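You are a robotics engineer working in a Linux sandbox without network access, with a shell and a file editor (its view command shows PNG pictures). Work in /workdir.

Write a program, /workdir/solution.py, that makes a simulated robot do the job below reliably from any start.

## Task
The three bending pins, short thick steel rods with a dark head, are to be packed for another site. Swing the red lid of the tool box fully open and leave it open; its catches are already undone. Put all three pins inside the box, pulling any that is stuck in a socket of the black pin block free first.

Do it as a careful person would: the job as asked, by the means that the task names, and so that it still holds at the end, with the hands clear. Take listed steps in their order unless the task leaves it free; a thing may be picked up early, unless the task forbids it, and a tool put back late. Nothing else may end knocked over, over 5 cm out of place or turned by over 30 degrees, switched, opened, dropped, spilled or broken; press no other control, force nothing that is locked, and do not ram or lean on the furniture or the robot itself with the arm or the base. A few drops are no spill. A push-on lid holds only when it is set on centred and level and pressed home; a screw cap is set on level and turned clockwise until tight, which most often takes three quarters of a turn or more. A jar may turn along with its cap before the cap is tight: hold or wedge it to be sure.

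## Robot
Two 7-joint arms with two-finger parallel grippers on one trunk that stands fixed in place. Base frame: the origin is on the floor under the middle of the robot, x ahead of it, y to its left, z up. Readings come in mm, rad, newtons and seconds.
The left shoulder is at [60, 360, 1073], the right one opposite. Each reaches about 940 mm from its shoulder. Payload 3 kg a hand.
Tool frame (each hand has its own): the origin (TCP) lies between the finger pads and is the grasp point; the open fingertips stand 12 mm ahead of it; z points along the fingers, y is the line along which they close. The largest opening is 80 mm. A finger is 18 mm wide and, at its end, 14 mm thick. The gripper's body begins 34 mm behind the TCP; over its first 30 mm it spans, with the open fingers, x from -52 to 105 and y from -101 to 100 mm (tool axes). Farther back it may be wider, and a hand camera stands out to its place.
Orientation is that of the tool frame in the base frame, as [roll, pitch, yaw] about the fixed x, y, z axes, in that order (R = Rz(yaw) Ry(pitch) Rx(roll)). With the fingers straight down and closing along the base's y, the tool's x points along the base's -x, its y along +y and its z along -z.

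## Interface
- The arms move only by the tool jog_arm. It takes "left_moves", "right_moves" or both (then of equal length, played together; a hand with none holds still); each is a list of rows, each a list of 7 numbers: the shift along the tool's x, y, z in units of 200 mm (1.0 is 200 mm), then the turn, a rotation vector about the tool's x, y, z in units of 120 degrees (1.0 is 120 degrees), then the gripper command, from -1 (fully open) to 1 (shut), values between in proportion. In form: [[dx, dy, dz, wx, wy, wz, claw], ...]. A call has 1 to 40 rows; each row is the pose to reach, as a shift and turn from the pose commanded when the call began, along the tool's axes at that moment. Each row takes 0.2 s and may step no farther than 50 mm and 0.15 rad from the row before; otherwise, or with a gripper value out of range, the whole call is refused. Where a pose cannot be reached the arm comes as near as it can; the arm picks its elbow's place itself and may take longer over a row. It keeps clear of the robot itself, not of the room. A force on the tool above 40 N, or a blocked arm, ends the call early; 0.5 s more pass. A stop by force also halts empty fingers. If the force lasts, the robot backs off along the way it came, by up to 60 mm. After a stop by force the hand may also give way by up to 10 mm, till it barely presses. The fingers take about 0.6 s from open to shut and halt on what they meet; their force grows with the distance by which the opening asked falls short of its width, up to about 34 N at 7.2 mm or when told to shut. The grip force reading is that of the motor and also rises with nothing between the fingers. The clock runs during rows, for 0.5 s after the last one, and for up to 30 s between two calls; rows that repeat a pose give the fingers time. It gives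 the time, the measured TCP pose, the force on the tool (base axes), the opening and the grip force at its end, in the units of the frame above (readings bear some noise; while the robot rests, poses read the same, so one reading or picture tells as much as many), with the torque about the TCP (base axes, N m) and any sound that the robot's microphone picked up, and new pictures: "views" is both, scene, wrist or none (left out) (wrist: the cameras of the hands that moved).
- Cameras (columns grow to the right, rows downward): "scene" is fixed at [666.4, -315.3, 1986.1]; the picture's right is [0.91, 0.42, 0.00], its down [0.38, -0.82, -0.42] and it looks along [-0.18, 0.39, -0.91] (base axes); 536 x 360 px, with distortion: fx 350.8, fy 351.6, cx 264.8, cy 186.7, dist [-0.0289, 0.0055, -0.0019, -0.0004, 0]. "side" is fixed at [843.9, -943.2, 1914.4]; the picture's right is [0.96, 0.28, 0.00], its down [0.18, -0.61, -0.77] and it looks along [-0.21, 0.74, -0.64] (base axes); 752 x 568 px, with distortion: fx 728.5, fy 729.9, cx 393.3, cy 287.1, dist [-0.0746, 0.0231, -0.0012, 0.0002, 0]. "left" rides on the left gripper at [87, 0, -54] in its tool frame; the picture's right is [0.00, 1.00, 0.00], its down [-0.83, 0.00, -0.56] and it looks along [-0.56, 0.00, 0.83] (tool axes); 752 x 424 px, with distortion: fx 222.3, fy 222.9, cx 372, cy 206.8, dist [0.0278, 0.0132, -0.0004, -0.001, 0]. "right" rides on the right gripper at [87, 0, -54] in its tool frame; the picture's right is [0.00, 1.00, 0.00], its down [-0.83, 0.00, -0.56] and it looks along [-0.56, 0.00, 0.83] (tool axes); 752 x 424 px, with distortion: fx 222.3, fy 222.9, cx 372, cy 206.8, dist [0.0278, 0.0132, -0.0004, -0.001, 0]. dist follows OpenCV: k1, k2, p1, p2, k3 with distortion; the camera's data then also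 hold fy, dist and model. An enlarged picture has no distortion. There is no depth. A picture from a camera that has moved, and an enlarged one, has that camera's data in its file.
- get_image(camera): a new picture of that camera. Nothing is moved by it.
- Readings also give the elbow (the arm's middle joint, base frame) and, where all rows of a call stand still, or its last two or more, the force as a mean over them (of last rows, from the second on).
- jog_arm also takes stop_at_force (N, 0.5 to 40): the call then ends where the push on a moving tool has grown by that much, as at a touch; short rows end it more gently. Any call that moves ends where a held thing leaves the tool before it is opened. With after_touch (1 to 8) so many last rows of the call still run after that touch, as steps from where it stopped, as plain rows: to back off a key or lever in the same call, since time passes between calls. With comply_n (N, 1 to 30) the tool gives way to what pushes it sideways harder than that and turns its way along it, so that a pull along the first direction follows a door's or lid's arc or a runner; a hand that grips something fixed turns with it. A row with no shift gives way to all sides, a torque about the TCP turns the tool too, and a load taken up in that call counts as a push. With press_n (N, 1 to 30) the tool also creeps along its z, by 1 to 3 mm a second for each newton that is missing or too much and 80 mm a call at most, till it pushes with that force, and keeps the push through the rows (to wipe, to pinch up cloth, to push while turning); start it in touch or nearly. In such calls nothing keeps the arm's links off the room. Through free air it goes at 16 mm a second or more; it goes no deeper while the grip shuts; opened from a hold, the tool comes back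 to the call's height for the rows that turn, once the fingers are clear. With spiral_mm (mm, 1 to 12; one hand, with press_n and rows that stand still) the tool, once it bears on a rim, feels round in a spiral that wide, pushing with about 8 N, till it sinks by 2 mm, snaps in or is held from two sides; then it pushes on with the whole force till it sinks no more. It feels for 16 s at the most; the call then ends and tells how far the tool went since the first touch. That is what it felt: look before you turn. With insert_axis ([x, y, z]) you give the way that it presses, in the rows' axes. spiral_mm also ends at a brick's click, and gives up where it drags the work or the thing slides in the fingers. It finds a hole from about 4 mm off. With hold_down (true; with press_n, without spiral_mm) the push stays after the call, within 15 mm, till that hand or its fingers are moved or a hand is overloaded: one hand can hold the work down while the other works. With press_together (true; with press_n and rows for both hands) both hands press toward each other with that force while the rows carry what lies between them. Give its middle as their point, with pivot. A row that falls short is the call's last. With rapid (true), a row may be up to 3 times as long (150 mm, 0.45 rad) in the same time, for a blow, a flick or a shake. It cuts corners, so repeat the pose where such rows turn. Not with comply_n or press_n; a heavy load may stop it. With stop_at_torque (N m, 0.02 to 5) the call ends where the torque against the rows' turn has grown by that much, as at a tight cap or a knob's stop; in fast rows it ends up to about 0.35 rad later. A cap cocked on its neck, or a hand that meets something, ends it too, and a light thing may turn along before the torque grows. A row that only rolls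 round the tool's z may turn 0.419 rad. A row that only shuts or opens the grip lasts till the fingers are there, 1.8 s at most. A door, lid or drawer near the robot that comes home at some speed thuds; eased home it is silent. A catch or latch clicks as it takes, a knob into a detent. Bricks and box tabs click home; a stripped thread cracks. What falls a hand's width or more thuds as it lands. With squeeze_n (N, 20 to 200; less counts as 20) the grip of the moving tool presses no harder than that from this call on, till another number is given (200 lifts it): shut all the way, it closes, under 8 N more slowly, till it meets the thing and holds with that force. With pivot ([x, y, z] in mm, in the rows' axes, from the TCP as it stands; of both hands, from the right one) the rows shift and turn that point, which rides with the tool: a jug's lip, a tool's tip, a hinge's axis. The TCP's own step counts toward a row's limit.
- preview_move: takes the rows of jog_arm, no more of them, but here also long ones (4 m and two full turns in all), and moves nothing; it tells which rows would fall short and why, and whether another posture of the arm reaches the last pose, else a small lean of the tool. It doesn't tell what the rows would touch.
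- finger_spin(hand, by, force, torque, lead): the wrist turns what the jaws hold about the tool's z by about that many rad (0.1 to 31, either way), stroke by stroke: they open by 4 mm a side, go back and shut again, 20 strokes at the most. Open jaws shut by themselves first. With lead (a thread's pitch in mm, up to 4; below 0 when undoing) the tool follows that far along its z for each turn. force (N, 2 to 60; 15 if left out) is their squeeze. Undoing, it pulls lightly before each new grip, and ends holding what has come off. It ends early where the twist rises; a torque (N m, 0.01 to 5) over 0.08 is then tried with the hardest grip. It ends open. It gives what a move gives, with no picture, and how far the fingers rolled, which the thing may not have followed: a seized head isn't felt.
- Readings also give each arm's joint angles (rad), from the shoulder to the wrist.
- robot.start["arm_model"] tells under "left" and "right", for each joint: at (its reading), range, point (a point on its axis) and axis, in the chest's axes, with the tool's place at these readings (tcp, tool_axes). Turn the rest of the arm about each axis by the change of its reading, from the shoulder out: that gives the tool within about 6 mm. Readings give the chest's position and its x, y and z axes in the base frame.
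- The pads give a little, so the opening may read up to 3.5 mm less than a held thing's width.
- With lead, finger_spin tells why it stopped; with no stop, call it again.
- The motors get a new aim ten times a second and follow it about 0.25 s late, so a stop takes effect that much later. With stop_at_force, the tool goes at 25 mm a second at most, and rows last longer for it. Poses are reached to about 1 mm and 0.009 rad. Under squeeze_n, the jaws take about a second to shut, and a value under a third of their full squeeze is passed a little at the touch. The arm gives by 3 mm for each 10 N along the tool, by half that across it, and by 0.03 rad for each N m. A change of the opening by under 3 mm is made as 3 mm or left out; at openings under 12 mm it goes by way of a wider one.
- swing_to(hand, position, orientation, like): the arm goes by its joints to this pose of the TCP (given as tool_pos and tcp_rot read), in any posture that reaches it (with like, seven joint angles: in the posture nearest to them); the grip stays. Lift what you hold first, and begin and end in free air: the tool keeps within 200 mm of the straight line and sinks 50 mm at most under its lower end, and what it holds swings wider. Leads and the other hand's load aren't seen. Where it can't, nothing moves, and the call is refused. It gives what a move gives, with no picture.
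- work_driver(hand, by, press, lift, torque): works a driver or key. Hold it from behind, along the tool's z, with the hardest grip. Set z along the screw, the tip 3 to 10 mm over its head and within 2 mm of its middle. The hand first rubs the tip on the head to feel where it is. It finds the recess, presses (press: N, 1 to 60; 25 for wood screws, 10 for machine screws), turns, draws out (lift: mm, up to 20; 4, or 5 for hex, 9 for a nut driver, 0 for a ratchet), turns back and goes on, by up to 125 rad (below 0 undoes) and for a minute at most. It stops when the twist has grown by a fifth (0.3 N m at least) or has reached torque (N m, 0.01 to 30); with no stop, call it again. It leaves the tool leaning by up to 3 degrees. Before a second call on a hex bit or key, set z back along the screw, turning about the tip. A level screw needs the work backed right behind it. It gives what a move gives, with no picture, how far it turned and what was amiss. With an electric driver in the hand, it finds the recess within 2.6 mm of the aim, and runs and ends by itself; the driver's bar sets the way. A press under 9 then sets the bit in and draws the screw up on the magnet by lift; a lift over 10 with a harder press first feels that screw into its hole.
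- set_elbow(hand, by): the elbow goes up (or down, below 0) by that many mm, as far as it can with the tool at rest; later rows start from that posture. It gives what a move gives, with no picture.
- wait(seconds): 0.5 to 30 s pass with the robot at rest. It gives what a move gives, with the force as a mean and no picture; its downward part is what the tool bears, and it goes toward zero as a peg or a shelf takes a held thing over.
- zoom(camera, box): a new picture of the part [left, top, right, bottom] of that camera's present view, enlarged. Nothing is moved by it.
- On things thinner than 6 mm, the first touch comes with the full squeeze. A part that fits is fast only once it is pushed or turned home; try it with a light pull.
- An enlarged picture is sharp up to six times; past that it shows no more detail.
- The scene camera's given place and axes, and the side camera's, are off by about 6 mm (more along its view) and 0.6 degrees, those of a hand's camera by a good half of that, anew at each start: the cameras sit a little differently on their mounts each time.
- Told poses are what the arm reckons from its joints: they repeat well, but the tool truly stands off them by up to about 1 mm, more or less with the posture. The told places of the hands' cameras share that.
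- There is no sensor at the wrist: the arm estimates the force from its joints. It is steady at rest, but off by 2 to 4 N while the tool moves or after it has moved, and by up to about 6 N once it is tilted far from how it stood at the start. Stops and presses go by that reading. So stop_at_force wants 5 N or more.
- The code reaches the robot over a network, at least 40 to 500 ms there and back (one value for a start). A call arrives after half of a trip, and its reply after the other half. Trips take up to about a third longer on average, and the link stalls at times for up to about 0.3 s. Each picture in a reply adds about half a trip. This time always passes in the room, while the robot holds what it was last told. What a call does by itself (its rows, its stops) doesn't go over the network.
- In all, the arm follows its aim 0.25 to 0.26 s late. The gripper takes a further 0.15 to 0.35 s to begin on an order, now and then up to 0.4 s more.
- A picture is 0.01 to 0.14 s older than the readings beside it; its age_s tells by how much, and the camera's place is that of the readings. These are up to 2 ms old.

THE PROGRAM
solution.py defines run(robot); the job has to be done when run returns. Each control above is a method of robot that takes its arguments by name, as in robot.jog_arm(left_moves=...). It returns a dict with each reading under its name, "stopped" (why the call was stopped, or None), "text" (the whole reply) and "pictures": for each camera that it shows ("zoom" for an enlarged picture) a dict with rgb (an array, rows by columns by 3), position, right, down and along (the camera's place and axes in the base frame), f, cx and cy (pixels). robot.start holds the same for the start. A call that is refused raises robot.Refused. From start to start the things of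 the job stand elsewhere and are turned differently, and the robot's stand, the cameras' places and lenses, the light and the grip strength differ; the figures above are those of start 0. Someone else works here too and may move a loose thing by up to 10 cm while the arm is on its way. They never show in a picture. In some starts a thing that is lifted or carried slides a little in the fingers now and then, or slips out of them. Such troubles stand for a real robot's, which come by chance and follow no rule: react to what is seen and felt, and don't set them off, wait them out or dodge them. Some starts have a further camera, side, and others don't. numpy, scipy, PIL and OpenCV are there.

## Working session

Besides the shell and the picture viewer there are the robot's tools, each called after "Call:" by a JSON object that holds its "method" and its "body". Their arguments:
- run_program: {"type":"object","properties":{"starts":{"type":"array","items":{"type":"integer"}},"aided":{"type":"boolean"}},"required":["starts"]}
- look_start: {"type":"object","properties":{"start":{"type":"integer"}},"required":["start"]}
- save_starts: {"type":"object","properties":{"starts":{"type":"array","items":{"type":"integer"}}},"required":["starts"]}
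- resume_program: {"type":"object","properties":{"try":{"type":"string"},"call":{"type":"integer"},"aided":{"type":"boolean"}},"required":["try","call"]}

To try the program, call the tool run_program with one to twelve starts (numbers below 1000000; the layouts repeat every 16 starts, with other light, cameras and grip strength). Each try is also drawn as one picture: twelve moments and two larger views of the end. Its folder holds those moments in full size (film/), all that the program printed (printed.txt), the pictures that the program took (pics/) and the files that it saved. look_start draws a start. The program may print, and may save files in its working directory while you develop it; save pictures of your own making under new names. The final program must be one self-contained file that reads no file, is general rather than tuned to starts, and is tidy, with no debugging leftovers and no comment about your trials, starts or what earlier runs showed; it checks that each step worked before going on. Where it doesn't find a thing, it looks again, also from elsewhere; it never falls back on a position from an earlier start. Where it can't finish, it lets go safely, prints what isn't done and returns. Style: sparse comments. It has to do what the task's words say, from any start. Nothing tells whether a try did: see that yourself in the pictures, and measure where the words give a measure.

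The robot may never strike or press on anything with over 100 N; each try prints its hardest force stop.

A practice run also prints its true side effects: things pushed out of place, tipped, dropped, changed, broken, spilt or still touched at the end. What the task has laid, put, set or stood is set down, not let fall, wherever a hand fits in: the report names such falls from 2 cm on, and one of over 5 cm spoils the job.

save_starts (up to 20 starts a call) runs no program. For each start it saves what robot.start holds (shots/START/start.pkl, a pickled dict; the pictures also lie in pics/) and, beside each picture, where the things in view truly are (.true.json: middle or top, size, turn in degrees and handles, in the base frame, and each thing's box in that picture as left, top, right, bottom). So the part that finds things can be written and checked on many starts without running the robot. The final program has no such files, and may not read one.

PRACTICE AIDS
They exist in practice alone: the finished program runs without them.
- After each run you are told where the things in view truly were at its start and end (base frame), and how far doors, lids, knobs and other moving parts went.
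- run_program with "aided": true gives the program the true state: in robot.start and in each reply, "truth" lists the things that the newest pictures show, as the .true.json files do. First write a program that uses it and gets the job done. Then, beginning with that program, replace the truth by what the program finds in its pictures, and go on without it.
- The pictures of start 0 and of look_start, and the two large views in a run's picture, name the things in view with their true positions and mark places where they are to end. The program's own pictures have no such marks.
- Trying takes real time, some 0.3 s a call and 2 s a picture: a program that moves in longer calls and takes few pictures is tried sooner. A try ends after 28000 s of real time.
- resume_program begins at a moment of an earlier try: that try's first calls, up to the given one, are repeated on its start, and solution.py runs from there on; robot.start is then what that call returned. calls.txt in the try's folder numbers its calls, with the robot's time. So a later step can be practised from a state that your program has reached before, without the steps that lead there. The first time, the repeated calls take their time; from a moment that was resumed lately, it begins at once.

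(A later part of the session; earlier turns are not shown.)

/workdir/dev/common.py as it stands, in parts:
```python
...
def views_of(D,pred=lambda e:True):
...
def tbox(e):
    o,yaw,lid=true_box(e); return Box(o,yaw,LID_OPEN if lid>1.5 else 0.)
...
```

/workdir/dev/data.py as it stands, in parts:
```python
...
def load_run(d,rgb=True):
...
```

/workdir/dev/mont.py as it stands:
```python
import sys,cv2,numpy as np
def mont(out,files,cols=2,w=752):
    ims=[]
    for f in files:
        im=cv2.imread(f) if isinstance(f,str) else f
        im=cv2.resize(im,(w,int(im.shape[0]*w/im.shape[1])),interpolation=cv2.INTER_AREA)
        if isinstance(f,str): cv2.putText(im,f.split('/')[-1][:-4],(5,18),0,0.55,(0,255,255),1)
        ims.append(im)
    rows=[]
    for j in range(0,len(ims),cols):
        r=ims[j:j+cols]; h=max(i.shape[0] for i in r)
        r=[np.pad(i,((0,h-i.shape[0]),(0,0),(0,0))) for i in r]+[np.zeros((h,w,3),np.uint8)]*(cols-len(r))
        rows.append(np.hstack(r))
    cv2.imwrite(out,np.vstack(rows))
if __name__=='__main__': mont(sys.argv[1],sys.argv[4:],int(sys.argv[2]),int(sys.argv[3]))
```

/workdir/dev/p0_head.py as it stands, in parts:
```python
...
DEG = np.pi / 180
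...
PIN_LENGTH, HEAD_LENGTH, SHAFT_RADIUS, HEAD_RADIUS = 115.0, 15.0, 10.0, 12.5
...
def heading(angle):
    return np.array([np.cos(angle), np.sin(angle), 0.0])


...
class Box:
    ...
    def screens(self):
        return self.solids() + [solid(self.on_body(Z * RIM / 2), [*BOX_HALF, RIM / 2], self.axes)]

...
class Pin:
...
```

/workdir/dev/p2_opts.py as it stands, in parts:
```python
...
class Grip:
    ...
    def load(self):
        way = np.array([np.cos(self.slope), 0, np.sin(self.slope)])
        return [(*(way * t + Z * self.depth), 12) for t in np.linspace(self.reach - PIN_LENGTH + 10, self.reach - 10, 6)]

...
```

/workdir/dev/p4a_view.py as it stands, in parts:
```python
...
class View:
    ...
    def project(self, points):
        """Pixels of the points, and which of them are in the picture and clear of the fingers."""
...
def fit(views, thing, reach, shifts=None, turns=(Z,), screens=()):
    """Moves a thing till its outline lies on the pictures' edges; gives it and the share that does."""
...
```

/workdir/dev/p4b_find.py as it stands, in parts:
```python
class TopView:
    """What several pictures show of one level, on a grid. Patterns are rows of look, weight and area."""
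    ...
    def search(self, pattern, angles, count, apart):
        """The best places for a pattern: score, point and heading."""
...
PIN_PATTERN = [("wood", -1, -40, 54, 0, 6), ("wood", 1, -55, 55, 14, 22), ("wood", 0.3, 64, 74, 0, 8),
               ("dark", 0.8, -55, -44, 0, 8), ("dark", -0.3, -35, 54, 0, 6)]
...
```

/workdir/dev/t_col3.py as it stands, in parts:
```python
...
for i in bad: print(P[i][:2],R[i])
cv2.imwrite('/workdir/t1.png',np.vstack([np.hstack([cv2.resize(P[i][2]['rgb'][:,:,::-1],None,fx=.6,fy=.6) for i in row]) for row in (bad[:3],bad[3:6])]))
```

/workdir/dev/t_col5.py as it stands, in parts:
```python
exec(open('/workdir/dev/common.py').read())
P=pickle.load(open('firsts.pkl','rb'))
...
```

Call:
{"method": "run_program", "body": {"starts": [239,1057,8,1013,1085,1054,1056,1058,105,15], "aided": true}}

```text
start 239: the program ran to its end; ended at 239 s after 104 calls; force stops 0; side effects: none; picture: runs/018_start239/film.png
truly, at the start (base frame, mm): tool box lid middle [519.0, 95.0, 1067.0], turned to -0.0 degrees (shut 0.0, open 105.0); bending pin middle [748.0, -230.0, 965.0], turned 0.0 degrees; tool box middle [520.0, 95.0, 963.0], turned -95.0 degrees; bending pin middle [748.0, -130.0, 965.0], turned 0.0 degrees; bending pin middle [570.0, -317.0, 910.0], turned 0.0 degrees; left tool box catch middle [399.0, 218.0, 986.0], turned to 90.0 degrees (shut 0.0, open 90.0)
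truly, at the end (base frame, mm): tool box lid middle [698.0, 80.0, 1118.0], turned to 105.0 degrees (shut 0.0, open 105.0); bending pin middle [520.0, 19.0, 915.0], turned 86.0 degrees; tool box middle [521.0, 96.0, 963.0], turned -95.0 degrees; bending pin middle [529.0, 113.0, 915.0], turned 85.0 degrees; bending pin middle [501.0, 70.0, 914.0], turned 84.0 degrees; vice jaw middle [408.0, 460.0, 970.0], slid to -0.0 (shut 0.0, open 80.0); vice screw bar middle [333.0, 460.0, 946.0], turned to -0.0 degrees (shut 0.0, open 200.0)
truly, parts that move: tool box lid turns from 0 (shut) to 105 (open) degrees: -0 at the start, -0 to 105 on the way, 105 at the end; left tool box catch turns from 0 (shut) to 90 (open) degrees: 90 at the start, 90 to 90 on the way, 90 at the end; right tool box catch turns from 0 (shut) to 90 (open) degrees: 90 at the start, 90 to 90 on the way, 90 at the end; vice jaw slides from 0 (shut) to 80 (open) mm: -0 at the start, -0 to -0 on the way, -0 at the end; vice screw bar turns from 0 (shut) to 200 (open) degrees: -0 at the start, -0 to -0 on the way, -0 at the end
Trouble: the pin has been moved
Done: the lid is open and the pins are in the box

start 1057: the program ran to its end; ended at 351 s after 157 calls; force stops 0; side effects: none; picture: runs/018_start1057/film.png
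truly, at the start (base frame, mm): tool box lid middle [472.0, 111.0, 1067.0], turned to -0.0 degrees (shut 0.0, open 105.0); bending pin middle [698.0, -180.0, 965.0], turned 0.0 degrees; tool box middle [473.0, 111.0, 963.0], turned -91.0 degrees; bending pin middle [698.0, -80.0, 965.0], turned 0.0 degrees; bending pin middle [520.0, -267.0, 910.0], turned 0.0 degrees; left tool box catch middle [344.0, 226.0, 986.0], turned to 90.0 degrees (shut 0.0, open 90.0)
truly, at the end (base frame, mm): tool box lid middle [652.0, 108.0, 1118.0], turned to 105.0 degrees (shut 0.0, open 105.0); bending pin middle [478.0, 32.0, 915.0], turned 90.0 degrees; tool box middle [474.0, 111.0, 963.0], turned -91.0 degrees; bending pin middle [479.0, 100.0, 914.0], turned 109.0 degrees; bending pin middle [366.0, -163.0, 911.0], turned -165.0 degrees; vice jaw middle [358.0, 510.0, 970.0], slid to -0.0 (shut 0.0, open 80.0); vice screw bar middle [283.0, 510.0, 946.0], turned to -0.0 degrees (shut 0.0, open 200.0)
truly, parts that move: tool box lid turns from 0 (shut) to 105 (open) degrees: -0 at the start, -0 to 105 on the way, 105 at the end; left tool box catch turns from 0 (shut) to 90 (open) degrees: 90 at the start, 90 to 90 on the way, 90 at the end; right tool box catch turns from 0 (shut) to 90 (open) degrees: 90 at the start, 90 to 90 on the way, 90 at the end; vice jaw slides from 0 (shut) to 80 (open) mm: -0 at the start, -0 to -0 on the way, -0 at the end; vice screw bar turns from 0 (shut) to 200 (open) degrees: -0 at the start, -0 to -0 on the way, -0 at the end; anti-spatter spray bottle trigger turns from 0 (shut) to 20 (open) degrees: -0 at the start, -0 to -0 on the way, -0 at the end; parts scale tare button slides from 0 (shut) to 2 (open) mm: -0 at the start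, -0 to -0 on the way, -0 at the end
Trouble: the pin slipped out of the fingers
Trouble: the pin is not where it was
Not done: only 2 of the 3 pins are in the box

start 8: the program ran to its end; ended at 346 s after 151 calls; force stops 0; side effects: none; picture: runs/018_start8/film.png
truly, at the start (base frame, mm): tool box lid middle [591.0, 213.0, 1067.0], turned to -0.0 degrees (shut 0.0, open 105.0); bending pin middle [748.0, -180.0, 965.0], turned 0.0 degrees; tool box middle [592.0, 212.0, 963.0], turned -169.0 degrees; bending pin middle [748.0, -80.0, 965.0], turned 0.0 degrees; bending pin middle [570.0, -267.0, 910.0], turned 0.0 degrees; right tool box catch middle [457.0, 320.0, 986.0], turned to 90.0 degrees (shut 0.0, open 90.0)
truly, at the end (base frame, mm): tool box lid middle [625.0, 37.0, 1118.0], turned to 105.0 degrees (shut 0.0, open 105.0); bending pin middle [525.0, 197.0, 914.0], turned 13.0 degrees; tool box middle [593.0, 211.0, 963.0], turned -169.0 degrees; bending pin middle [635.0, 204.0, 914.0], turned 170.0 degrees; bending pin middle [574.0, 223.0, 915.0], turned -172.0 degrees; vice jaw middle [408.0, 510.0, 970.0], slid to -0.0 (shut 0.0, open 80.0); vice screw bar middle [333.0, 510.0, 946.0], turned to -0.0 degrees (shut 0.0, open 200.0)
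truly, parts that move: tool box lid turns from 0 (shut) to 105 (open) degrees: -0 at the start, -0 to 105 on the way, 105 at the end; right tool box catch turns from 0 (shut) to 90 (open) degrees: 90 at the start, 90 to 90 on the way, 90 at the end; left tool box catch turns from 0 (shut) to 90 (open) degrees: 90 at the start, 90 to 90 on the way, 90 at the end; anti-spatter spray bottle trigger turns from 0 (shut) to 20 (open) degrees: -0 at the start, -0 to -0 on the way, -0 at the end; vice jaw slides from 0 (shut) to 80 (open) mm: -0 at the start, -0 to -0 on the way, -0 at the end; vice screw bar turns from 0 (shut) to 200 (open) degrees: -0 at the start, -0 to -0 on the way, -0 at the end
Trouble: the pin slipped out of the fingers
Done: the lid is open and the pins are in the box

start 1013: the program ran to its end; ended at 292 s after 114 calls; force stops 0; side effects: none; picture: runs/018_start1013/film.png
truly, at the start (base frame, mm): tool box lid middle [560.0, 232.0, 1067.0], turned to -0.0 degrees (shut 0.0, open 105.0); bending pin middle [748.0, -230.0, 965.0], turned 0.0 degrees; tool box middle [559.0, 234.0, 963.0], turned 15.0 degrees; bending pin middle [748.0, -130.0, 965.0], turned 0.0 degrees; bending pin middle [570.0, -317.0, 910.0], turned 0.0 degrees; left tool box catch middle [485.0, 77.0, 986.0], turned to 90.0 degrees (shut 0.0, open 90.0); right tool box catch middle [702.0, 135.0, 986.0], turned to 90.0 degrees (shut 0.0, open 90.0)
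truly, at the end (base frame, mm): tool box lid middle [512.0, 405.0, 1118.0], turned to 105.0 degrees (shut 0.0, open 105.0); bending pin middle [540.0, 231.0, 915.0], turned 14.0 degrees; tool box middle [558.0, 234.0, 963.0], turned 15.0 degrees; bending pin middle [484.0, 217.0, 915.0], turned 13.0 degrees; bending pin middle [600.0, 227.0, 915.0], turned 15.0 degrees; vice jaw middle [408.0, 460.0, 970.0], slid to -0.0 (shut 0.0, open 80.0); vice screw bar middle [333.0, 460.0, 946.0], turned to -0.0 degrees (shut 0.0, open 200.0)
truly, parts that move: tool box lid turns from 0 (shut) to 105 (open) degrees: -0 at the start, -0 to 105 on the way, 105 at the end; left tool box catch turns from 0 (shut) to 90 (open) degrees: 90 at the start, 90 to 90 on the way, 90 at the end; right tool box catch turns from 0 (shut) to 90 (open) degrees: 90 at the start, 90 to 90 on the way, 90 at the end; vice jaw slides from 0 (shut) to 80 (open) mm: -0 at the start, -0 to -0 on the way, -0 at the end; vice screw bar turns from 0 (shut) to 200 (open) degrees: -0 at the start, -0 to -0 on the way, -0 at the end; anti-spatter spray bottle trigger turns from 0 (shut) to 20 (open) degrees: -0 at the start, -0 to -0 on the way, -0 at the end
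Done: the lid is open and the pins are in the box

start 1085: the program ran to its end; ended at 272 s after 123 calls; force stops 0; side effects: none; picture: runs/018_start1085/film.png
truly, at the start (base frame, mm): tool box lid middle [621.0, 146.0, 1067.0], turned to -0.0 degrees (shut 0.0, open 105.0); bending pin middle [798.0, -180.0, 965.0], turned 0.0 degrees; tool box middle [621.0, 145.0, 963.0], turned -177.0 degrees; bending pin middle [798.0, -80.0, 965.0], turned 0.0 degrees; bending pin middle [620.0, -267.0, 910.0], turned 0.0 degrees
truly, at the end (base frame, mm): tool box lid middle [629.0, -33.0, 1118.0], turned to 105.0 degrees (shut 0.0, open 105.0); bending pin middle [558.0, 138.0, 915.0], turned 26.0 degrees; tool box middle [619.0, 145.0, 963.0], turned -177.0 degrees; bending pin middle [679.0, 122.0, 914.0], turned 4.0 degrees; bending pin middle [621.0, 163.0, 915.0], turned 3.0 degrees; vice screw bar middle [383.0, 510.0, 946.0], turned to -0.0 degrees (shut 0.0, open 200.0); vice jaw middle [458.0, 510.0, 970.0], slid to -0.0 (shut 0.0, open 80.0)
truly, parts that move: tool box lid turns from 0 (shut) to 105 (open) degrees: -0 at the start, -0 to 105 on the way, 105 at the end; right tool box catch turns from 0 (shut) to 90 (open) degrees: 90 at the start, 90 to 90 on the way, 90 at the end; left tool box catch turns from 0 (shut) to 90 (open) degrees: 90 at the start, 90 to 90 on the way, 90 at the end; vice jaw slides from 0 (shut) to 80 (open) mm: -0 at the start, -0 to -0 on the way, -0 at the end; vice screw bar turns from 0 (shut) to 200 (open) degrees: -0 at the start, -0 to -0 on the way, -0 at the end; anti-spatter spray bottle trigger turns from 0 (shut) to 20 (open) degrees: -0 at the start, -0 to -0 on the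 way, -0 at the end
Done: the lid is open and the pins are in the box

start 1054: the program ran to its end; ended at 342 s after 153 calls; force stops 0; side effects: pin on the floor; picture: runs/018_start1054/film.png
truly, at the start (base frame, mm): tool box lid middle [572.0, 317.0, 1067.0], turned to -0.0 degrees (shut 0.0, open 105.0); bending pin middle [748.0, -180.0, 965.0], turned 0.0 degrees; tool box middle [572.0, 316.0, 963.0], turned -177.0 degrees; bending pin middle [748.0, -80.0, 965.0], turned 0.0 degrees; bending pin middle [570.0, -267.0, 910.0], turned 0.0 degrees; right tool box catch middle [453.0, 441.0, 986.0], turned to 90.0 degrees (shut 0.0, open 90.0)
truly, at the end (base frame, mm): tool box lid middle [581.0, 138.0, 1118.0], turned to 105.0 degrees (shut 0.0, open 105.0); bending pin middle [539.0, 177.0, 11.0], turned -23.0 degrees; tool box middle [571.0, 315.0, 963.0], turned -177.0 degrees; bending pin middle [504.0, 306.0, 915.0], turned -179.0 degrees; bending pin middle [548.0, 329.0, 915.0], turned -177.0 degrees; right tool box catch middle [452.0, 441.0, 986.0], turned to 90.0 degrees (shut 0.0, open 90.0); vice jaw middle [408.0, 510.0, 970.0], slid to -0.0 (shut 0.0, open 80.0); vice screw bar middle [333.0, 510.0, 946.0], turned to -0.0 degrees (shut 0.0, open 200.0)
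truly, parts that move: tool box lid turns from 0 (shut) to 105 (open) degrees: -0 at the start, -0 to 105 on the way, 105 at the end; right tool box catch turns from 0 (shut) to 90 (open) degrees: 90 at the start, 89.9 to 90 on the way, 90 at the end; vice jaw slides from 0 (shut) to 80 (open) mm: -0 at the start, -0 to -0 on the way, -0 at the end; left tool box catch turns from 0 (shut) to 90 (open) degrees: 90 at the start, 90 to 90 on the way, 90 at the end; anti-spatter spray bottle trigger turns from 0 (shut) to 20 (open) degrees: -0 at the start, -0 to -0 on the way, -0 at the end; vice screw bar turns from 0 (shut) to 200 (open) degrees: -0 at the start, -0 to -0 on the way, -0 at the end
Trouble: the pin slipped out of the fingers
Not done: only 2 of the 3 pins are in the box

start 1056: the program ran to its end; ended at 259 s after 103 calls; force stops 0; side effects: none; picture: runs/018_start1056/film.png
truly, at the start (base frame, mm): tool box lid middle [643.0, 109.0, 1067.0], turned to -0.0 degrees (shut 0.0, open 105.0); bending pin middle [798.0, -130.0, 965.0], turned 0.0 degrees; tool box middle [643.0, 110.0, 963.0], turned 0.0 degrees; bending pin middle [798.0, -30.0, 965.0], turned 0.0 degrees; bending pin middle [620.0, -217.0, 910.0], turned 0.0 degrees
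truly, at the end (base frame, mm): tool box lid middle [642.0, 289.0, 1118.0], turned to 105.0 degrees (shut 0.0, open 105.0); bending pin middle [630.0, 114.0, 915.0], turned 180.0 degrees; tool box middle [645.0, 111.0, 963.0], turned 1.0 degrees; bending pin middle [668.0, 131.0, 915.0], turned 1.0 degrees; bending pin middle [571.0, 131.0, 914.0], turned 1.0 degrees
truly, parts that move: tool box lid turns from 0 (shut) to 105 (open) degrees: -0 at the start, -0 to 105 on the way, 105 at the end; left tool box catch turns from 0 (shut) to 90 (open) degrees: 90 at the start, 90 to 90 on the way, 90 at the end; right tool box catch turns from 0 (shut) to 90 (open) degrees: 90 at the start, 90 to 90 on the way, 90 at the end; anti-spatter spray bottle trigger turns from 0 (shut) to 20 (open) degrees: -0 at the start, -0 to -0 on the way, -0 at the end; vice jaw slides from 0 (shut) to 80 (open) mm: -0 at the start, -0 to -0 on the way, -0 at the end
Done: the lid is open and the pins are in the box

start 1058: the program ran to its end; ended at 254 s after 96 calls; force stops 0; side effects: none; picture: runs/018_start1058/film.png
truly, at the start (base frame, mm): tool box lid middle [511.0, 193.0, 1067.0], turned to -0.0 degrees (shut 0.0, open 105.0); bending pin middle [698.0, -180.0, 965.0], turned 0.0 degrees; tool box middle [513.0, 193.0, 963.0], turned -110.0 degrees; bending pin middle [698.0, -80.0, 965.0], turned 0.0 degrees; bending pin middle [520.0, -267.0, 910.0], turned 0.0 degrees
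truly, at the end (base frame, mm): tool box lid middle [680.0, 133.0, 1118.0], turned to 105.0 degrees (shut 0.0, open 105.0); bending pin middle [503.0, 168.0, 914.0], turned 70.0 degrees; tool box middle [513.0, 194.0, 963.0], turned -110.0 degrees; bending pin middle [520.0, 214.0, 914.0], turned 70.0 degrees; bending pin middle [466.0, 131.0, 914.0], turned 70.0 degrees; vice jaw middle [358.0, 510.0, 970.0], slid to -0.0 (shut 0.0, open 80.0); vice screw bar middle [283.0, 510.0, 946.0], turned to -0.0 degrees (shut 0.0, open 200.0); left tool box catch middle [427.0, 344.0, 986.0], turned to 90.0 degrees (shut 0.0, open 90.0)
truly, parts that move: tool box lid turns from 0 (shut) to 105 (open) degrees: -0 at the start, -0 to 105 on the way, 105 at the end; right tool box catch turns from 0 (shut) to 90 (open) degrees: 90 at the start, 90 to 90 on the way, 90 at the end; left tool box catch turns from 0 (shut) to 90 (open) degrees: 90 at the start, 90 to 90 on the way, 90 at the end; vice jaw slides from 0 (shut) to 80 (open) mm: -0 at the start, -0 to -0 on the way, -0 at the end; vice screw bar turns from 0 (shut) to 200 (open) degrees: -0 at the start, -0 to -0 on the way, -0 at the end; left workbench drawer slides from 0 (shut) to 415 (open) mm: 0 at the start, 0 to 0 on the way, 0 at the end; anti-spatter spray bottle trigger turns from 0 (shut) to 20 (open) degrees: -0 at the start, -0 to -0 on the way, -0 at the end
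Done: the lid is open and the pins are in the box

start 105: the program ran to its end; ended at 216 s after 94 calls; force stops 0; side effects: none; picture: runs/018_start105/film.png
truly, at the start (base frame, mm): tool box lid middle [556.0, 110.0, 1067.0], turned to -0.0 degrees (shut 0.0, open 105.0); bending pin middle [698.0, -230.0, 965.0], turned 0.0 degrees; tool box middle [557.0, 110.0, 963.0], turned -88.0 degrees; bending pin middle [698.0, -130.0, 965.0], turned 0.0 degrees; bending pin middle [520.0, -317.0, 910.0], turned 0.0 degrees; left tool box catch middle [421.0, 216.0, 986.0], turned to 90.0 degrees (shut 0.0, open 90.0)
truly, at the end (base frame, mm): tool box lid middle [735.0, 119.0, 1118.0], turned to 105.0 degrees (shut 0.0, open 105.0); bending pin middle [562.0, 35.0, 915.0], turned 94.0 degrees; tool box middle [557.0, 112.0, 963.0], turned -88.0 degrees; bending pin middle [559.0, 87.0, 915.0], turned 92.0 degrees; bending pin middle [539.0, 130.0, 915.0], turned 92.0 degrees; vice jaw middle [358.0, 460.0, 970.0], slid to -0.0 (shut 0.0, open 80.0); vice screw bar middle [283.0, 460.0, 946.0], turned to -0.0 degrees (shut 0.0, open 200.0)
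truly, parts that move: tool box lid turns from 0 (shut) to 105 (open) degrees: -0 at the start, -0 to 105 on the way, 105 at the end; left tool box catch turns from 0 (shut) to 90 (open) degrees: 90 at the start, 90 to 90 on the way, 90 at the end; right tool box catch turns from 0 (shut) to 90 (open) degrees: 90 at the start, 90 to 90 on the way, 90 at the end; vice jaw slides from 0 (shut) to 80 (open) mm: -0 at the start, -0 to -0 on the way, -0 at the end; vice screw bar turns from 0 (shut) to 200 (open) degrees: -0 at the start, -0 to -0 on the way, -0 at the end; left workbench drawer slides from 0 (shut) to 415 (open) mm: 0 at the start, 0 to 0 on the way, 0 at the end; anti-spatter spray bottle trigger turns from 0 (shut) to 20 (open) degrees: -0 at the start, -0 to -0 on the way, -0 at the end
Done: the lid is open and the pins are in the box

start 15: the program ran to its end; ended at 228 s after 97 calls; force stops 0; side effects: none; picture: runs/018_start15/film.png
truly, at the start (base frame, mm): tool box lid middle [519.0, 95.0, 1067.0], turned to -0.0 degrees (shut 0.0, open 105.0); bending pin middle [748.0, -230.0, 965.0], turned 0.0 degrees; tool box middle [520.0, 95.0, 963.0], turned -95.0 degrees; bending pin middle [748.0, -130.0, 965.0], turned 0.0 degrees; bending pin middle [570.0, -317.0, 910.0], turned 0.0 degrees; right tool box catch middle [379.0, -5.0, 986.0], turned to 90.0 degrees (shut 0.0, open 90.0); left tool box catch middle [399.0, 218.0, 986.0], turned to 90.0 degrees (shut 0.0, open 90.0)
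truly, at the end (base frame, mm): tool box lid middle [699.0, 82.0, 1118.0], turned to 105.0 degrees (shut 0.0, open 105.0); bending pin middle [517.0, 22.0, 915.0], turned 87.0 degrees; tool box middle [522.0, 97.0, 963.0], turned -95.0 degrees; bending pin middle [525.0, 118.0, 914.0], turned 85.0 degrees; bending pin middle [500.0, 71.0, 915.0], turned 85.0 degrees; vice jaw middle [408.0, 460.0, 970.0], slid to -0.0 (shut 0.0, open 80.0); vice screw bar middle [333.0, 460.0, 946.0], turned to -0.0 degrees (shut 0.0, open 200.0)
truly, parts that move: tool box lid turns from 0 (shut) to 105 (open) degrees: -0 at the start, -0 to 105 on the way, 105 at the end; right tool box catch turns from 0 (shut) to 90 (open) degrees: 90 at the start, 90 to 90 on the way, 90 at the end; left tool box catch turns from 0 (shut) to 90 (open) degrees: 90 at the start, 90 to 90 on the way, 90 at the end; vice jaw slides from 0 (shut) to 80 (open) mm: -0 at the start, -0 to -0 on the way, -0 at the end; vice screw bar turns from 0 (shut) to 200 (open) degrees: -0 at the start, -0 to -0 on the way, -0 at the end; parts scale tare button slides from 0 (shut) to 2 (open) mm: -0 at the start, -0 to -0 on the way, -0 at the end
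Done: the lid is open and the pins are in the box
```

```bash
cd /workdir/dev && python3 events.py 018_start1057 018_start1054 018_start8; python3 showlog.py 018_start1057 75 125 | cut -c1-210 | sed 's/attempt.next_step.//'; python3 showlog.py 018_start1054 90 130 | cut -c1-210| sed 's/attempt.next_step.//'
```

```text
018_start1057 cpu 67 max 8
   4 l take_stock [(520, -267, 910), (698, -180, 965), (698, -80, 965)]
   44 r lay/travel LOST [ 516. -239. 1020.] -> [ 490. -163. 1054.] [ 1.  0. -0.] stopped (right hand): the held thing left the tool; the commanded pose
   44 r lay/travel ['heard: thud']
   49 l take_stock [(366, -163, 911), (698, -180, 965), (698, -80, 965)]
   72 r lay [(366, -163, 911), (482, 33, 1112), (698, -80, 965)]
   76 r lay [(366, -163, 911), (478, 31, 915), (698, -80, 965)]
   120 r lay [(366, -163, 911), (478, 32, 915), (483, 102, 1110)]
   124 r lay [(366, -163, 911), (478, 32, 915), (479, 100, 914)]
018_start1054 cpu 74 max 12
   5 l take_stock [(570, -267, 910), (748, -180, 965), (748, -80, 965)]
   53 l lay [(504, 302, 1112), (570, -267, 910), (748, -180, 965)]
   57 l lay [(504, 306, 915), (570, -267, 910), (748, -180, 965)]
   70 l lay/travel LOST [ 748. -180. 1050.] -> [ 617. -226. 1268.] [ 3. -0. -0.] stopped (left hand): the held thing left the tool; the commanded pose 
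   70 l lay/travel ['heard: thud, thud']
   71 l take_stock/find_box/look_at_box/look/travel ['heard: thud, thud, thud']
   74 l take_stock [(504, 306, 915), (539, 177, 11), (570, -267, 911)]
   122 l lay [(504, 306, 915), (539, 177, 11), (551, 329, 1098)]
   126 l lay [(504, 306, 915), (539, 177, 11), (548, 329, 915)]
018_start8 cpu 46 max 7
   5 l take_stock [(570, -267, 910), (748, -180, 965), (748, -80, 965)]
   46 r lay [(533, 192, 1112), (570, -267, 910), (748, -80, 965)]
   50 r lay [(525, 197, 914), (570, -267, 910), (748, -80, 965)]
   66 l pick/pull_free LOST [ 570. -279.  920.] -> [ 570. -280.  954.] [-0.  1. -2.] stopped in row 7 (left hand): the held thing left the tool; the comman
   74 l take_stock [(525, 197, 914), (579, -264, 911), (748, -80, 965)]
   100 r lay [(525, 197, 914), (572, 222, 1103), (748, -80, 965)]
   104 r lay [(525, 197, 914), (574, 223, 915), (748, -80, 965)]
   121 r lay [(525, 197, 914), (574, 223, 915), (667, -271, 911)]
   142 l lay [(525, 197, 914), (574, 223, 915), (636, 207, 1102)]
   146 l lay [(525, 197, 914), (574, 223, 915), (635, 204, 914)]
   147 l take_stock/find_box/look_at_box/look/travel dq 0.43
75 178.3 jog_ r lay cpu0.0 p[ 448   34 1134] F[1 1 1] op30.3 n15
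76  get_ r lay cpu0.0 [[478, 31, 915], [698, -80, 965], [366, -163, 911]]
77 186.1 swin r pick/travel cpu6.0 p[ 368   19 1209] F[2 0 0] op30.3 dq0.01
78 188.0 swin r pick/travel cpu0.0 p[ 325 -136 1200] F[0 1 1] op30.3 dq0.01
79 189.7 swin r pick/travel cpu0.0 p[ 364 -158 1024] F[2 0 0] op30.3 dq0.01
80 192.1 jog_ r pick/set_fingers cpu0.0 p[ 364 -158 1024] F[2 0 0] op42.2 n5
81  get_ r pick/aim_at_pin cpu0.0 [[478, 31, 915], [698, -80, 965], [366, -163, 911]]
82 194.2 jog_ r pick/set_fingers cpu0.2 p[ 364 -158 1024] F[2 0 0] op42.2 n5
83 195.1 jog_ r pick cpu0.0 p[ 364 -158 1024] F[2 0 0] op42.2 n1
84 197.2 swin r find_pins/look_over_bench/look/travel cpu0.3 p[ 472 -219 1134] F[2 0 1] op42.2 dq0.01
85 199.2 swin r find_pins/look_over_bench/look/travel cpu0.0 p[ 539 -330 1241] F[0 1 0] op42.2 dq0.00
86 201.2 jog_ r find_pins/look_over_bench/look/set_fingers cpu0.0 p[ 539 -330 1241] F[0 1 0] op79.9 n5
87  get_ r find_pins/look_over_bench/look cpu0.0 [[478, 31, 915], [698, -80, 965], [366, -163, 911]]
88 203.7 swin r find_pins/look_over_bench/look/travel cpu0.3 p[ 519  -59 1242] F[0 1 2] op79.9 dq0.09
89  get_ r find_pins/look_over_bench/look cpu0.0 [[478, 31, 915], [698, -80, 965], [366, -163, 911]]
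90 208.1 swin r find_pins/look_over_bench/look/travel cpu1.9 p[ 592 -163 1243] F[0 1 1] op79.9 dq0.02
91 210.5 swin r find_pins/look_over_bench/look/travel cpu0.0 p[ 640 -282 1242] F[1 1 2] op79.9 dq0.06
92  get_ r find_pins/look_over_bench/look cpu0.0 [[478, 31, 915], [698, -80, 965], [366, -163, 911]]
93 214.6 swin r find_pins/look_over_bench/look/park/travel cpu2.1 p[ 476 -432 1344] F[1 1 0] op79.9 dq0.01
94 216.9 swin r find_pins/look_over_bench/look/park/travel cpu0.0 p[ 281 -470 1380] F[1 0 1] op79.9 dq0.04
95 219.7 swin l find_pins/look_over_bench/look/travel cpu0.2 p[ 479  201 1242] F[2 2 0] op79.9 dq0.02
96  get_ l find_pins/look_over_bench/look cpu0.0 [[478, 31, 915], [698, -80, 965], [366, -163, 911]]
97 224.2 swin l find_pins/look_over_bench/look/park/travel cpu2.6 p[ 279  470 1381] F[-2  2 -1] op79.9 dq0.01
98 227.2 swin r find_pins/look_over_bench/look/travel cpu0.2 p[ 480 -520 1242] F[1 1 2] op79.9 dq0.01
99  get_ r find_pins/look_over_bench/look cpu0.0 [[478, 31, 915], [698, -80, 965], [366, -163, 911]]
100 232.1 swin r find_pins/look_over_bench/look/park/travel cpu2.9 p[ 280 -470 1381] F[1 1 1] op79.9 dq0.02
101 233.8 swin l find_pins/look_over_bench/look/travel cpu0.2 p[ 478  450 1242] F[-1  2  0] op79.9 dq0.01
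102  get_ l find_pins/look_over_bench/look cpu0.0 [[478, 31, 915], [698, -80, 965], [366, -163, 911]]
103 241.6 swin l pick/park/travel cpu5.2 p[ 280  470 1381] F[-2  2 -1] op79.9 dq0.01
104 243.5 swin r pick/travel cpu0.4 p[ 490 -395 1302] F[1 0 1] op79.9 dq0.03
105 245.2 swin r pick/travel cpu0.0 p[ 632 -272 1178] F[-2  1 -1] op79.9 dq0.16
106 246.7 swin r pick/travel cpu0.0 p[ 700 -138 1052] F[-4  1 -1] op79.9 dq0.01
107 248.8 jog_ r pick/set_fingers cpu0.0 p[ 700 -137 1052] F[-2  1 -2] op42.2 n5
108  get_ r pick/aim_at_pin cpu0.0 [[478, 31, 915], [698, -80, 965], [366, -163, 911]]
109 251.6 jog_ r pick cpu0.1 p[ 699 -107 1024] F[-2  2  0] op42.2 n5
110  get_ r pick/aim_at_pin cpu0.0 [[478, 31, 915], [698, -80, 965], [366, -163, 911]]
111 254.4 jog_ r pick cpu0.1 p[698 -79 996] F[-1 -1 -1] op42.2 n6
112 256.7 jog_ r pick/set_fingers cpu0.0 p[698 -79 996] F[-1 -1  0] op18.7 n5
113 259.6 jog_ r pick/pull_free cpu0.0 p[ 698  -78 1050] F[-2  1 -4] op18.7 n11
114 263.2 swin r lay/travel cpu2.1 p[ 617 -165 1129] F[-2  0 -4] op18.7 dq0.00
115 264.8 swin r lay/travel cpu0.0 p[ 522 -223 1168] F[-2  1 -4] op18.7 dq0.06
116 266.3 swin r lay/travel cpu0.0 p[ 520 -130 1281] F[ 0  0 -2] op18.7 dq0.04
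117 267.9 swin r lay/travel cpu0.0 p[ 506  -66 1368] F[-2 -1 -2] op18.7 dq0.29
118 269.8 swin r lay/travel cpu0.0 p[ 507   15 1249] F[ 0  0 -2] op18.7 dq0.06
119 272.0 swin r lay/travel cpu0.0 p[ 462   94 1131] F[ 0  1 -2] op18.7 dq0.04
120  get_ r lay cpu0.0 [[478, 32, 915], [483, 102, 1110], [366, -163, 911]]
121 281.8 jog_ r lay cpu0.1 p[450  90 918] F[0 0 2] op18.7 n29
122 283.9 jog_ r lay/set_fingers cpu0.0 p[450  90 918] F[0 0 2] op29.6 n5
123 287.8 jog_ r lay cpu0.0 p[ 449   90 1131] F[0 0 0] op29.6 n15
124  get_ r lay cpu0.0 [[478, 32, 915], [479, 100, 914], [366, -163, 911]]
125 290.2 swin r take_stock/find_box/look_at_box/look/park/travel cpu0.4 p[ 516 -154 1245] F[0 0 0] op29.6 dq0.02
90 206.4 swin r find_pins/look_over_bench/look/travel cpu2.6 p[ 519  -59 1242] F[ 1 -2 -1] op80.0 dq0.01
91  get_ r find_pins/look_over_bench/look cpu0.0 [[539, 177, 11], [504, 306, 915], [570, -267, 911]]
92 211.3 swin r find_pins/look_over_bench/look/travel cpu2.7 p[ 591 -163 1242] F[-1 -1  0] op80.0 dq0.02
93 213.4 swin r find_pins/look_over_bench/look/travel cpu0.0 p[ 640 -281 1242] F[2 1 0] op80.0 dq0.05
94  get_ r find_pins/look_over_bench/look cpu0.0 [[539, 177, 11], [504, 306, 915], [570, -267, 911]]
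95 218.0 swin r find_pins/look_over_bench/look/park/travel cpu3.0 p[ 477 -421 1345] F[-1  1  0] op80.0 dq0.02
96 219.6 swin r find_pins/look_over_bench/look/park/travel cpu0.0 p[ 280 -470 1380] F[0 0 0] op80.0 dq0.03
97 222.3 swin l find_pins/look_over_bench/look/travel cpu0.2 p[ 397  362 1351] F[ 2 -1 -1] op79.4 dq0.01
98 224.1 swin l find_pins/look_over_bench/look/travel cpu0.0 p[ 453  200 1301] F[2 2 1] op79.4 dq0.01
99  get_ l find_pins/look_over_bench/look cpu0.0 [[539, 177, 11], [504, 306, 915], [570, -267, 911]]
100 229.4 swin l find_pins/look_over_bench/look/park/travel cpu3.1 p[ 399  370 1349] F[0 1 0] op79.4 dq0.01
101 230.9 swin l find_pins/look_over_bench/look/park/travel cpu0.0 p[ 280  470 1380] F[ 2 -1  0] op79.4 dq0.02
102 233.0 swin r find_pins/look_over_bench/look/travel cpu0.2 p[ 480 -520 1242] F[ 0 -1  0] op80.0 dq0.01
103  get_ r find_pins/look_over_bench/look cpu0.0 [[539, 177, 11], [504, 306, 915], [570, -267, 911]]
104 238.5 swin r find_pins/look_over_bench/look/park/travel cpu3.8 p[ 280 -470 1381] F[ 0 -1  0] op80.0 dq0.01
105 241.0 swin l find_pins/look_over_bench/look/travel cpu0.2 p[ 478  451 1242] F[1 0 0] op79.4 dq0.01
106  get_ l find_pins/look_over_bench/look cpu0.0 [[539, 177, 11], [504, 306, 915], [570, -267, 911]]
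107 251.7 swin l pick/travel cpu8.6 p[ 550  310 1304] F[2 0 0] op79.4 dq0.01
108 253.2 swin l pick/travel cpu0.0 p[ 625  166 1322] F[ 2  0 -1] op79.4 dq0.00
109 254.7 swin l pick/travel cpu0.0 p[ 619  -28 1304] F[1 0 0] op79.4 dq0.05
110 256.3 swin l pick/travel cpu0.0 p[ 567 -265 1025] F[0 0 0] op79.4 dq0.04
111 259.1 jog_ l pick/set_fingers cpu0.0 p[ 567 -266 1026] F[1 0 0] op42.4 n5
112  get_ l pick/aim_at_pin cpu0.0 [[539, 177, 11], [504, 306, 915], [570, -267, 911]]
113 262.6 jog_ l pick cpu0.3 p[ 569 -268  961] F[ 0 -1  0] op42.4 n7
114  get_ l pick/aim_at_pin cpu0.0 [[539, 177, 11], [504, 306, 915], [570, -267, 911]]
115 265.6 jog_ l pick cpu0.3 p[ 569 -276  916] F[1 1 0] op42.4 n6
116 267.5 jog_ l pick/set_fingers cpu0.0 p[ 569 -276  916] F[1 2 0] op18.5 n5
117 270.1 jog_ l pick/pull_free cpu0.0 p[ 569 -275  965] F[ 2  0 -3] op18.4 n10
118 273.8 swin l lay/travel cpu1.5 p[ 635  -86 1157] F[ 1  1 -4] op18.4 dq0.02
119 276.0 swin l lay/travel cpu0.0 p[ 601  139 1306] F[ 2  1 -2] op18.4 dq0.01
120 278.1 swin l lay/travel cpu0.0 p[ 545  365 1306] F[ 2  1 -2] op18.4 dq0.02
121 280.4 swin l lay/travel cpu0.0 p[ 550  338 1102] F[ 2  0 -2] op18.4 dq0.04
122  get_ l lay cpu0.0 [[539, 177, 11], [504, 306, 915], [551, 329, 1098]]
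123 288.6 jog_ l lay cpu0.1 p[550 338 922] F[ 3 -1  4] op18.3 n25
124 290.8 jog_ l lay/set_fingers cpu0.0 p[550 338 922] F[2 0 1] op30.2 n5
125 293.9 jog_ l lay cpu0.0 p[ 550  338 1103] F[ 2  0 -1] op30.2 n13
126  get_ l lay cpu0.0 [[539, 177, 11], [504, 306, 915], [548, 329, 915]]
127 296.5 swin l take_stock/find_box/look_at_box/look/travel cpu0.3 p[ 568  343 1170] F[ 1  2 -2] op30.2 dq0.02
128 298.7 swin l take_stock/find_box/look_at_box/look/travel cpu0.0 p[ 574  346 1236] F[ 1 -1 -1] op30.2 dq0.06
129 300.9 swin l take_stock/find_box/look_at_box/look/travel cpu0.0 p[ 569  346 1302] F[2 2 0] op30.2 dq0.04
130 303.2 jog_ l take_stock/find_box/look_at_box/look/set_fingers cpu0.0 p[ 569  346 1301] F[2 2 0] op79.9 n5
```

```bash
cd /workdir/dev && cat > t_slips.py <<'EOF'
import pickle,glob,numpy as np
np.set_printoptions(precision=0,suppress=True,linewidth=200)
tot=0;N=0;carries=0
for d in sorted(glob.glob('/workdir/runs/0*')):
    if d.split('/')[-1]<'009' or not glob.glob(d+'/log.pkl'): continue
    L=pickle.load(open(d+'/log.pkl','rb'))['log']; prev=L[0][3]; N+=1; n=0; held=None
    for i,(name,st,kw,rep,cpu) in enumerate(L):
        h=kw.get('hand') or ('left' if 'left_moves' in kw else 'right')
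        if h+'_opening' not in rep or name=='get_image': continue
        if 'pick/set_fingers' in st and 14<rep[h+'_opening']<29: held=(rep['clock'],np.array(rep[h+'_tool_pos'])); n+=1; carries+=1
        if 14<prev[h+'_opening']<29 and rep[h+'_opening']<10:
            end=None
            for x in L[i:]:
                if x[0]=='get_image' and 'truth' in x[3]:
                    P=[tuple(int(v) for v in o['centre']) for o in x[3]['truth'] if o['name']=='bending pin']
                    if len(P)==3: end=[p for p in P if p[2]!=965 and p[2] not in(914,915) and p not in known]; break
            print(d.split('/')[-1],'carry',n,h[0],st.split('/')[3:5],f"t {prev['clock']-held[0]:.1f}..{rep['clock']-held[0]:.1f}",held[1],np.array(prev[h+'_tool_pos']),np.array(rep[h+'_tool_pos']),end)
        if name!='get_image': prev=rep
        known=[]
print(N,carries)
EOF
python3 t_slips.py; grep -h -i -E "slip|slid" ../runs/018_start1054/*.txt | head -5; python3 - <<'EOF'
import pickle
L=pickle.load(open('/workdir/runs/018_start1054/log.pkl','rb'))['log']
print(L[70][3]['text'])
EOF
```

```text
009_start208 carry 2 r ['lay', 'travel'] t 4.5..6.4 [ 620. -222.  914.] [ 607. -216.  967.] [ 642. -156. 1001.] [(627, -161, 911)]
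009_start211 carry 1 l ['pick', 'pull_free'] t 0.0..1.7 [ 570. -263.  918.] [ 570. -263.  918.] [ 570. -263.  951.] [(575, -266, 911)]
009_start211 carry 2 r ['lay', 'jog'] t 36.7..39.5 [748. -79. 995.] [ 625. -150. 1056.] [ 626. -150.  996.] None
009_start213 carry 3 r ['pick', 'pull_free'] t 0.0..2.3 [ 570. -322.  914.] [ 570. -322.  914.] [ 570. -322.  963.] [(604, -312, 911)]
010_start219 carry 1 r ['lay', 'travel'] t 5.4..6.6 [ 570. -310.  914.] [ 588. -322.  963.] [ 574. -220. 1018.] [(642, -210, 911)]
010_start222 carry 3 l ['lay', 'travel'] t 6.0..7.4 [ 569. -268.  916.] [ 532. -200. 1142.] [ 556. -154. 1167.] [(560, -20, 911)]
010_start222 carry 4 l ['pick', 'pull_free'] t 0.0..3.0 [566. -26. 914.] [566. -26. 914.] [567. -26. 964.] [(558, -8, 911)]
011_start224 carry 2 r ['pick', 'pull_free'] t 0.0..2.5 [ 700. -247.  914.] [ 700. -247.  914.] [ 700. -247.  961.] [(703, -234, 911)]
011_start230 carry 5 l ['lay', 'travel'] t 2.6..5.8 [ 584. -142.  916.] [ 585. -142.  966.] [ 591. -161. 1101.] [(688, -275, 911)]
011_start230 carry 7 l ['lay', 'travel'] t 2.5..5.7 [ 579. -157.  914.] [ 579. -157.  964.] [ 533. -204. 1098.] [(538, -181, 911)]
011_start234 carry 2 l ['pick', 'pull_free'] t 0.0..1.7 [ 570. -269.  915.] [ 570. -269.  915.] [ 570. -269.  948.] [(572, -267, 911)]
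011_start243 carry 3 l ['pick', 'pull_free'] t 0.0..1.6 [ 573. -183.  916.] [ 573. -183.  916.] [ 574. -183.  939.] [(580, -180, 910)]
018_start1054 carry 2 l ['lay', 'travel'] t 2.9..6.6 [ 748. -181.  996.] [ 748. -180. 1050.] [ 617. -226. 1268.] [(539, 177, 11), (570, -267, 911)]
018_start1057 carry 1 r ['lay', 'travel'] t 5.7..7.2 [ 521. -260.  914.] [ 516. -239. 1020.] [ 490. -163. 1054.] [(366, -163, 911)]
018_start8 carry 2 l ['pick', 'pull_free'] t 0.0..1.8 [ 570. -279.  920.] [ 570. -279.  920.] [ 570. -280.  954.] [(579, -264, 911)]
52 189
Trouble: the pin slipped out of the fingers
clock: 167.9
left_tool_pos: [616.8, -226.3, 1267.7]
left_tcp_rot: [-3.114, 0.62, 2.782]
left_ft_force: [3.0, -0.4, -0.3]
left_wrist_torque: [-0.01, 0.26, -0.12]
left_opening: 0.0
left_grasp_force: 25.2
left_joint angles: [1.117, 0.625, -0.452, 0.932, 0.026, 1.052, 0.445]
left_elbow: [200.0, 154.9, 1285.9]
right_tool_pos: [280.8, -469.4, 1379.4]
right_tcp_rot: [3.14, -0.002, 2.36]
right_ft_force: [0.5, 0.5, -1.9]
right_wrist_torque: [-0.03, 0.05, -0.06]
right_opening: 80.0
right_grasp_force: 0.0
right_joint angles: [-0.529, -0.77, 0.03, 1.929, 0.024, 1.984, 0.283]
right_elbow: [-77.8, -277.0, 1357.1]
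chest position: [-0.1, -0.0, 1073.1]
chest axes: [[1.0, 0.0, -0.0001], [0.0, 1.0, 0.0], [0.0001, 0.0, 1.0]]
heard: thud, thud
stopped (left hand): the held thing left the tool; the commanded pose is now the measured one
```

```bash
cd /workdir/dev && cat > t_slide.py <<'EOF'
import pickle,glob,numpy as np
from scipy.spatial.transform import Rotation
np.set_printoptions(precision=1,suppress=True,linewidth=200)
def pose(r,h): return np.array(r[h+'_tool_pos'],float),Rotation.from_euler('xyz',r[h+'_tcp_rot']).as_matrix()
rows=[]
for d in sorted(glob.glob('/workdir/runs/0*')):
    if d.split('/')[-1]<'009' or not glob.glob(d+'/log.pkl'): continue
    L=pickle.load(open(d+'/log.pkl','rb'))['log']; last=L[0][3]; held=None; out=[]
    for i,(name,st,kw,rep,cpu) in enumerate(L):
        h=kw.get('hand') or kw.get('camera') or ('left' if 'left_moves' in kw else 'right')
        if name=='get_image':
            P=[np.array(o['centre'],float) for o in rep.get('truth',[]) if o['name']=='bending pin']
            if held is not None and st.endswith('lay/view') and 14<last[h+'_opening']<29:
                p,R=pose(last,h); c=min(P,key=lambda c:np.linalg.norm(c-p)); now=(c-p)@R
                out.append(f"{'S' if held[1] else 'L'}{held[0][[0,2]]}>{(now-held[0])[[0,2]]}" if np.linalg.norm(now-held[0])>2.6 else 'S' if held[1] else 'L'); held=None
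            continue
        if h+'_opening' not in rep: continue
        if 'pick/set_fingers' in st and 14<rep[h+'_opening']<29:
            p,R=pose(rep,h); c=min(P,key=lambda c:np.linalg.norm(c-p)); held=((c-p)@R,c[2]>940)
        if 14<last[h+'_opening']<29 and rep[h+'_opening']<10: out.append(f'LOST{held[0]}' if held else 'LOST'); held=None
        last=rep
    print(d.split('/')[-1][4:],*out)
EOF
python3 t_slide.py
```

```text
start208 S LOST[ 4.5 -0.2  3.8] L S
start209 S L S
start210 S L S
start211 LOST[-3.7 -2.   8. ] LOST[13.3  0.  26.9]
start212 S S L
start213 S S LOST[5.2 0.3 4.3] L[2.4 3.1]>[4.2 0.7]
start214 L L L
start215
start211 L[ 5.5 10. ]>[0.9 2.8]
start215 S S L
start216 S L L
start217 S S L
start218 S S L
start219 LOST[7.3 0.2 3.9] S S L
start220 S S L
start221 S L S
start222 S S LOST[2.7 0.6 5.4] LOST[ 8.9 -0.3  3.2] L[5.3 7.1]>[-0.   4.1]
start223 S L S
start224 S LOST[8.9 0.2 3.3] S L
start225 L S S
start226 L S S
start227 L[20.   5.9]>[ 0.1 -1.5] L L
start229 S S L
start230 L[ 9.  19.2]>[-0.8  1.5] L[10.3  2.4]>[0.4 5.7] LOST[6.7 0.1 3.3] LOST[8.1 1.1 3.1] L
start231 S S L
start232 S L L
start234 S LOST[ 3.1 -0.5  4.8] L S[21.1 21.2]>[0.8 2.2]
start237 L L L
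start243 L LOST[ 5.7 -0.5  7. ] L L
start246 L L L
start228 S S L
start233 S S L
start235 L S S
start236 S S L
start238 S[12.1 27.5]>[1.5 3.4] S L
start239 S S
start247 S S L
start248 S L L
start253 L L L
start259 L L L
start262 L L L
start263 S S L
start1013 S S L
start105 S S L
start1054 S LOST[17.5  0.9 25. ] L[9.4 2.7]>[-0.4  1.8]
start1056 L S[12.  27.7]>[-0.7 -0.6] S[14.6 46.9]>[-2.1  1.6]
start1057 LOST[7.  0.5 4. ] S S
start1058 L S S
start1085 S L L
start15 S L S
start239 S L S
start8 S LOST[14.3 -1.9  7.5] L[7.9 3.5]>[3.2 1.3] L
```

```bash
cd /workdir/dev && cat > t_f6.py <<'EOF'
exec(open('/workdir/dev/common.py').read())
E=views_of(load_run('018_start1057'),lambda e:50<e['i']<93 and ('look_over' in e['tag'] or e['i']==81))
c=np.array([366,-163,911.]); ims=[]
for e in E:
    v=e['view']; u=v.project(c[None])[0][0].astype(int); h=int(90*222/np.linalg.norm(v.place-c))+5
    def crop(a): 
        a=np.pad(a,((h,h),(h,h),(0,0))); return cv2.resize(a[u[1]:u[1]+2*h,u[0]:u[0]+2*h],(230,230),interpolation=cv2.INTER_CUBIC)
    g=lambda n:np.repeat((v.maps[n]*255).astype(np.uint8)[...,None],3,2)
    ims.append(np.vstack([crop(e['pic']['rgb'][:,:,::-1]),crop(g('wood')),crop(g('dark'))]))
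    for score, place, yaw in TopView([v], c, (170,170), tbox(e).screens()).search(PIN_PATTERN, np.arange(0, 360, 7.5) * DEG, 2, (70, 16)):
        p, share = fit([v], Pin(place - heading(yaw) * PIN_LENGTH / 2, heading(yaw)), 8)
        print(e['i'],round(score,2),round(share,2),place,round(yaw/DEG))
cv2.imwrite('/workdir/t1.png',np.hstack(ims))
EOF
python3 t_f6.py
```

```text
55 1.23 0.89 [ 367. -165.  911.] 105
55 0.75 0.12 [ 313. -174.  911.] 308
58 0.92 0.77 [ 367. -165.  911.] 105
58 0.9 0.38 [ 346. -279.  911.] 270
81 0.96 0.81 [ 367. -165.  911.] 105
81 0.86 0.36 [ 346. -156.  911.] 75Traceback (most recent call last):
  File "/workdir/dev/t_f6.py", line 9, in <module>
    ims.append(np.vstack([crop(e['pic']['rgb'][:,:,::-1]),crop(g('wood')),crop(g('dark'))]))
                          ~~~~^^^^^^^^^^^^^^^^^^^^^^^^^^^
  File "/workdir/dev/t_f6.py", line 7, in crop
    a=np.pad(a,((h,h),(h,h),(0,0))); return cv2.resize(a[u[1]:u[1]+2*h,u[0]:u[0]+2*h],(230,230),interpolation=cv2.INTER_CUBIC)
                                            ~~~~~~~~~~^^^^^^^^^^^^^^^^^^^^^^^^^^^^^^^^^^^^^^^^^^^^^^^^^^^^^^^^^^^^^^^^^^^^^^^^
cv2.error: OpenCV(4.12.0) /io/opencv/modules/imgproc/src/resize.cpp:4208: error: (-215:Assertion failed) !ssize.empty() in function 'resize'
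```

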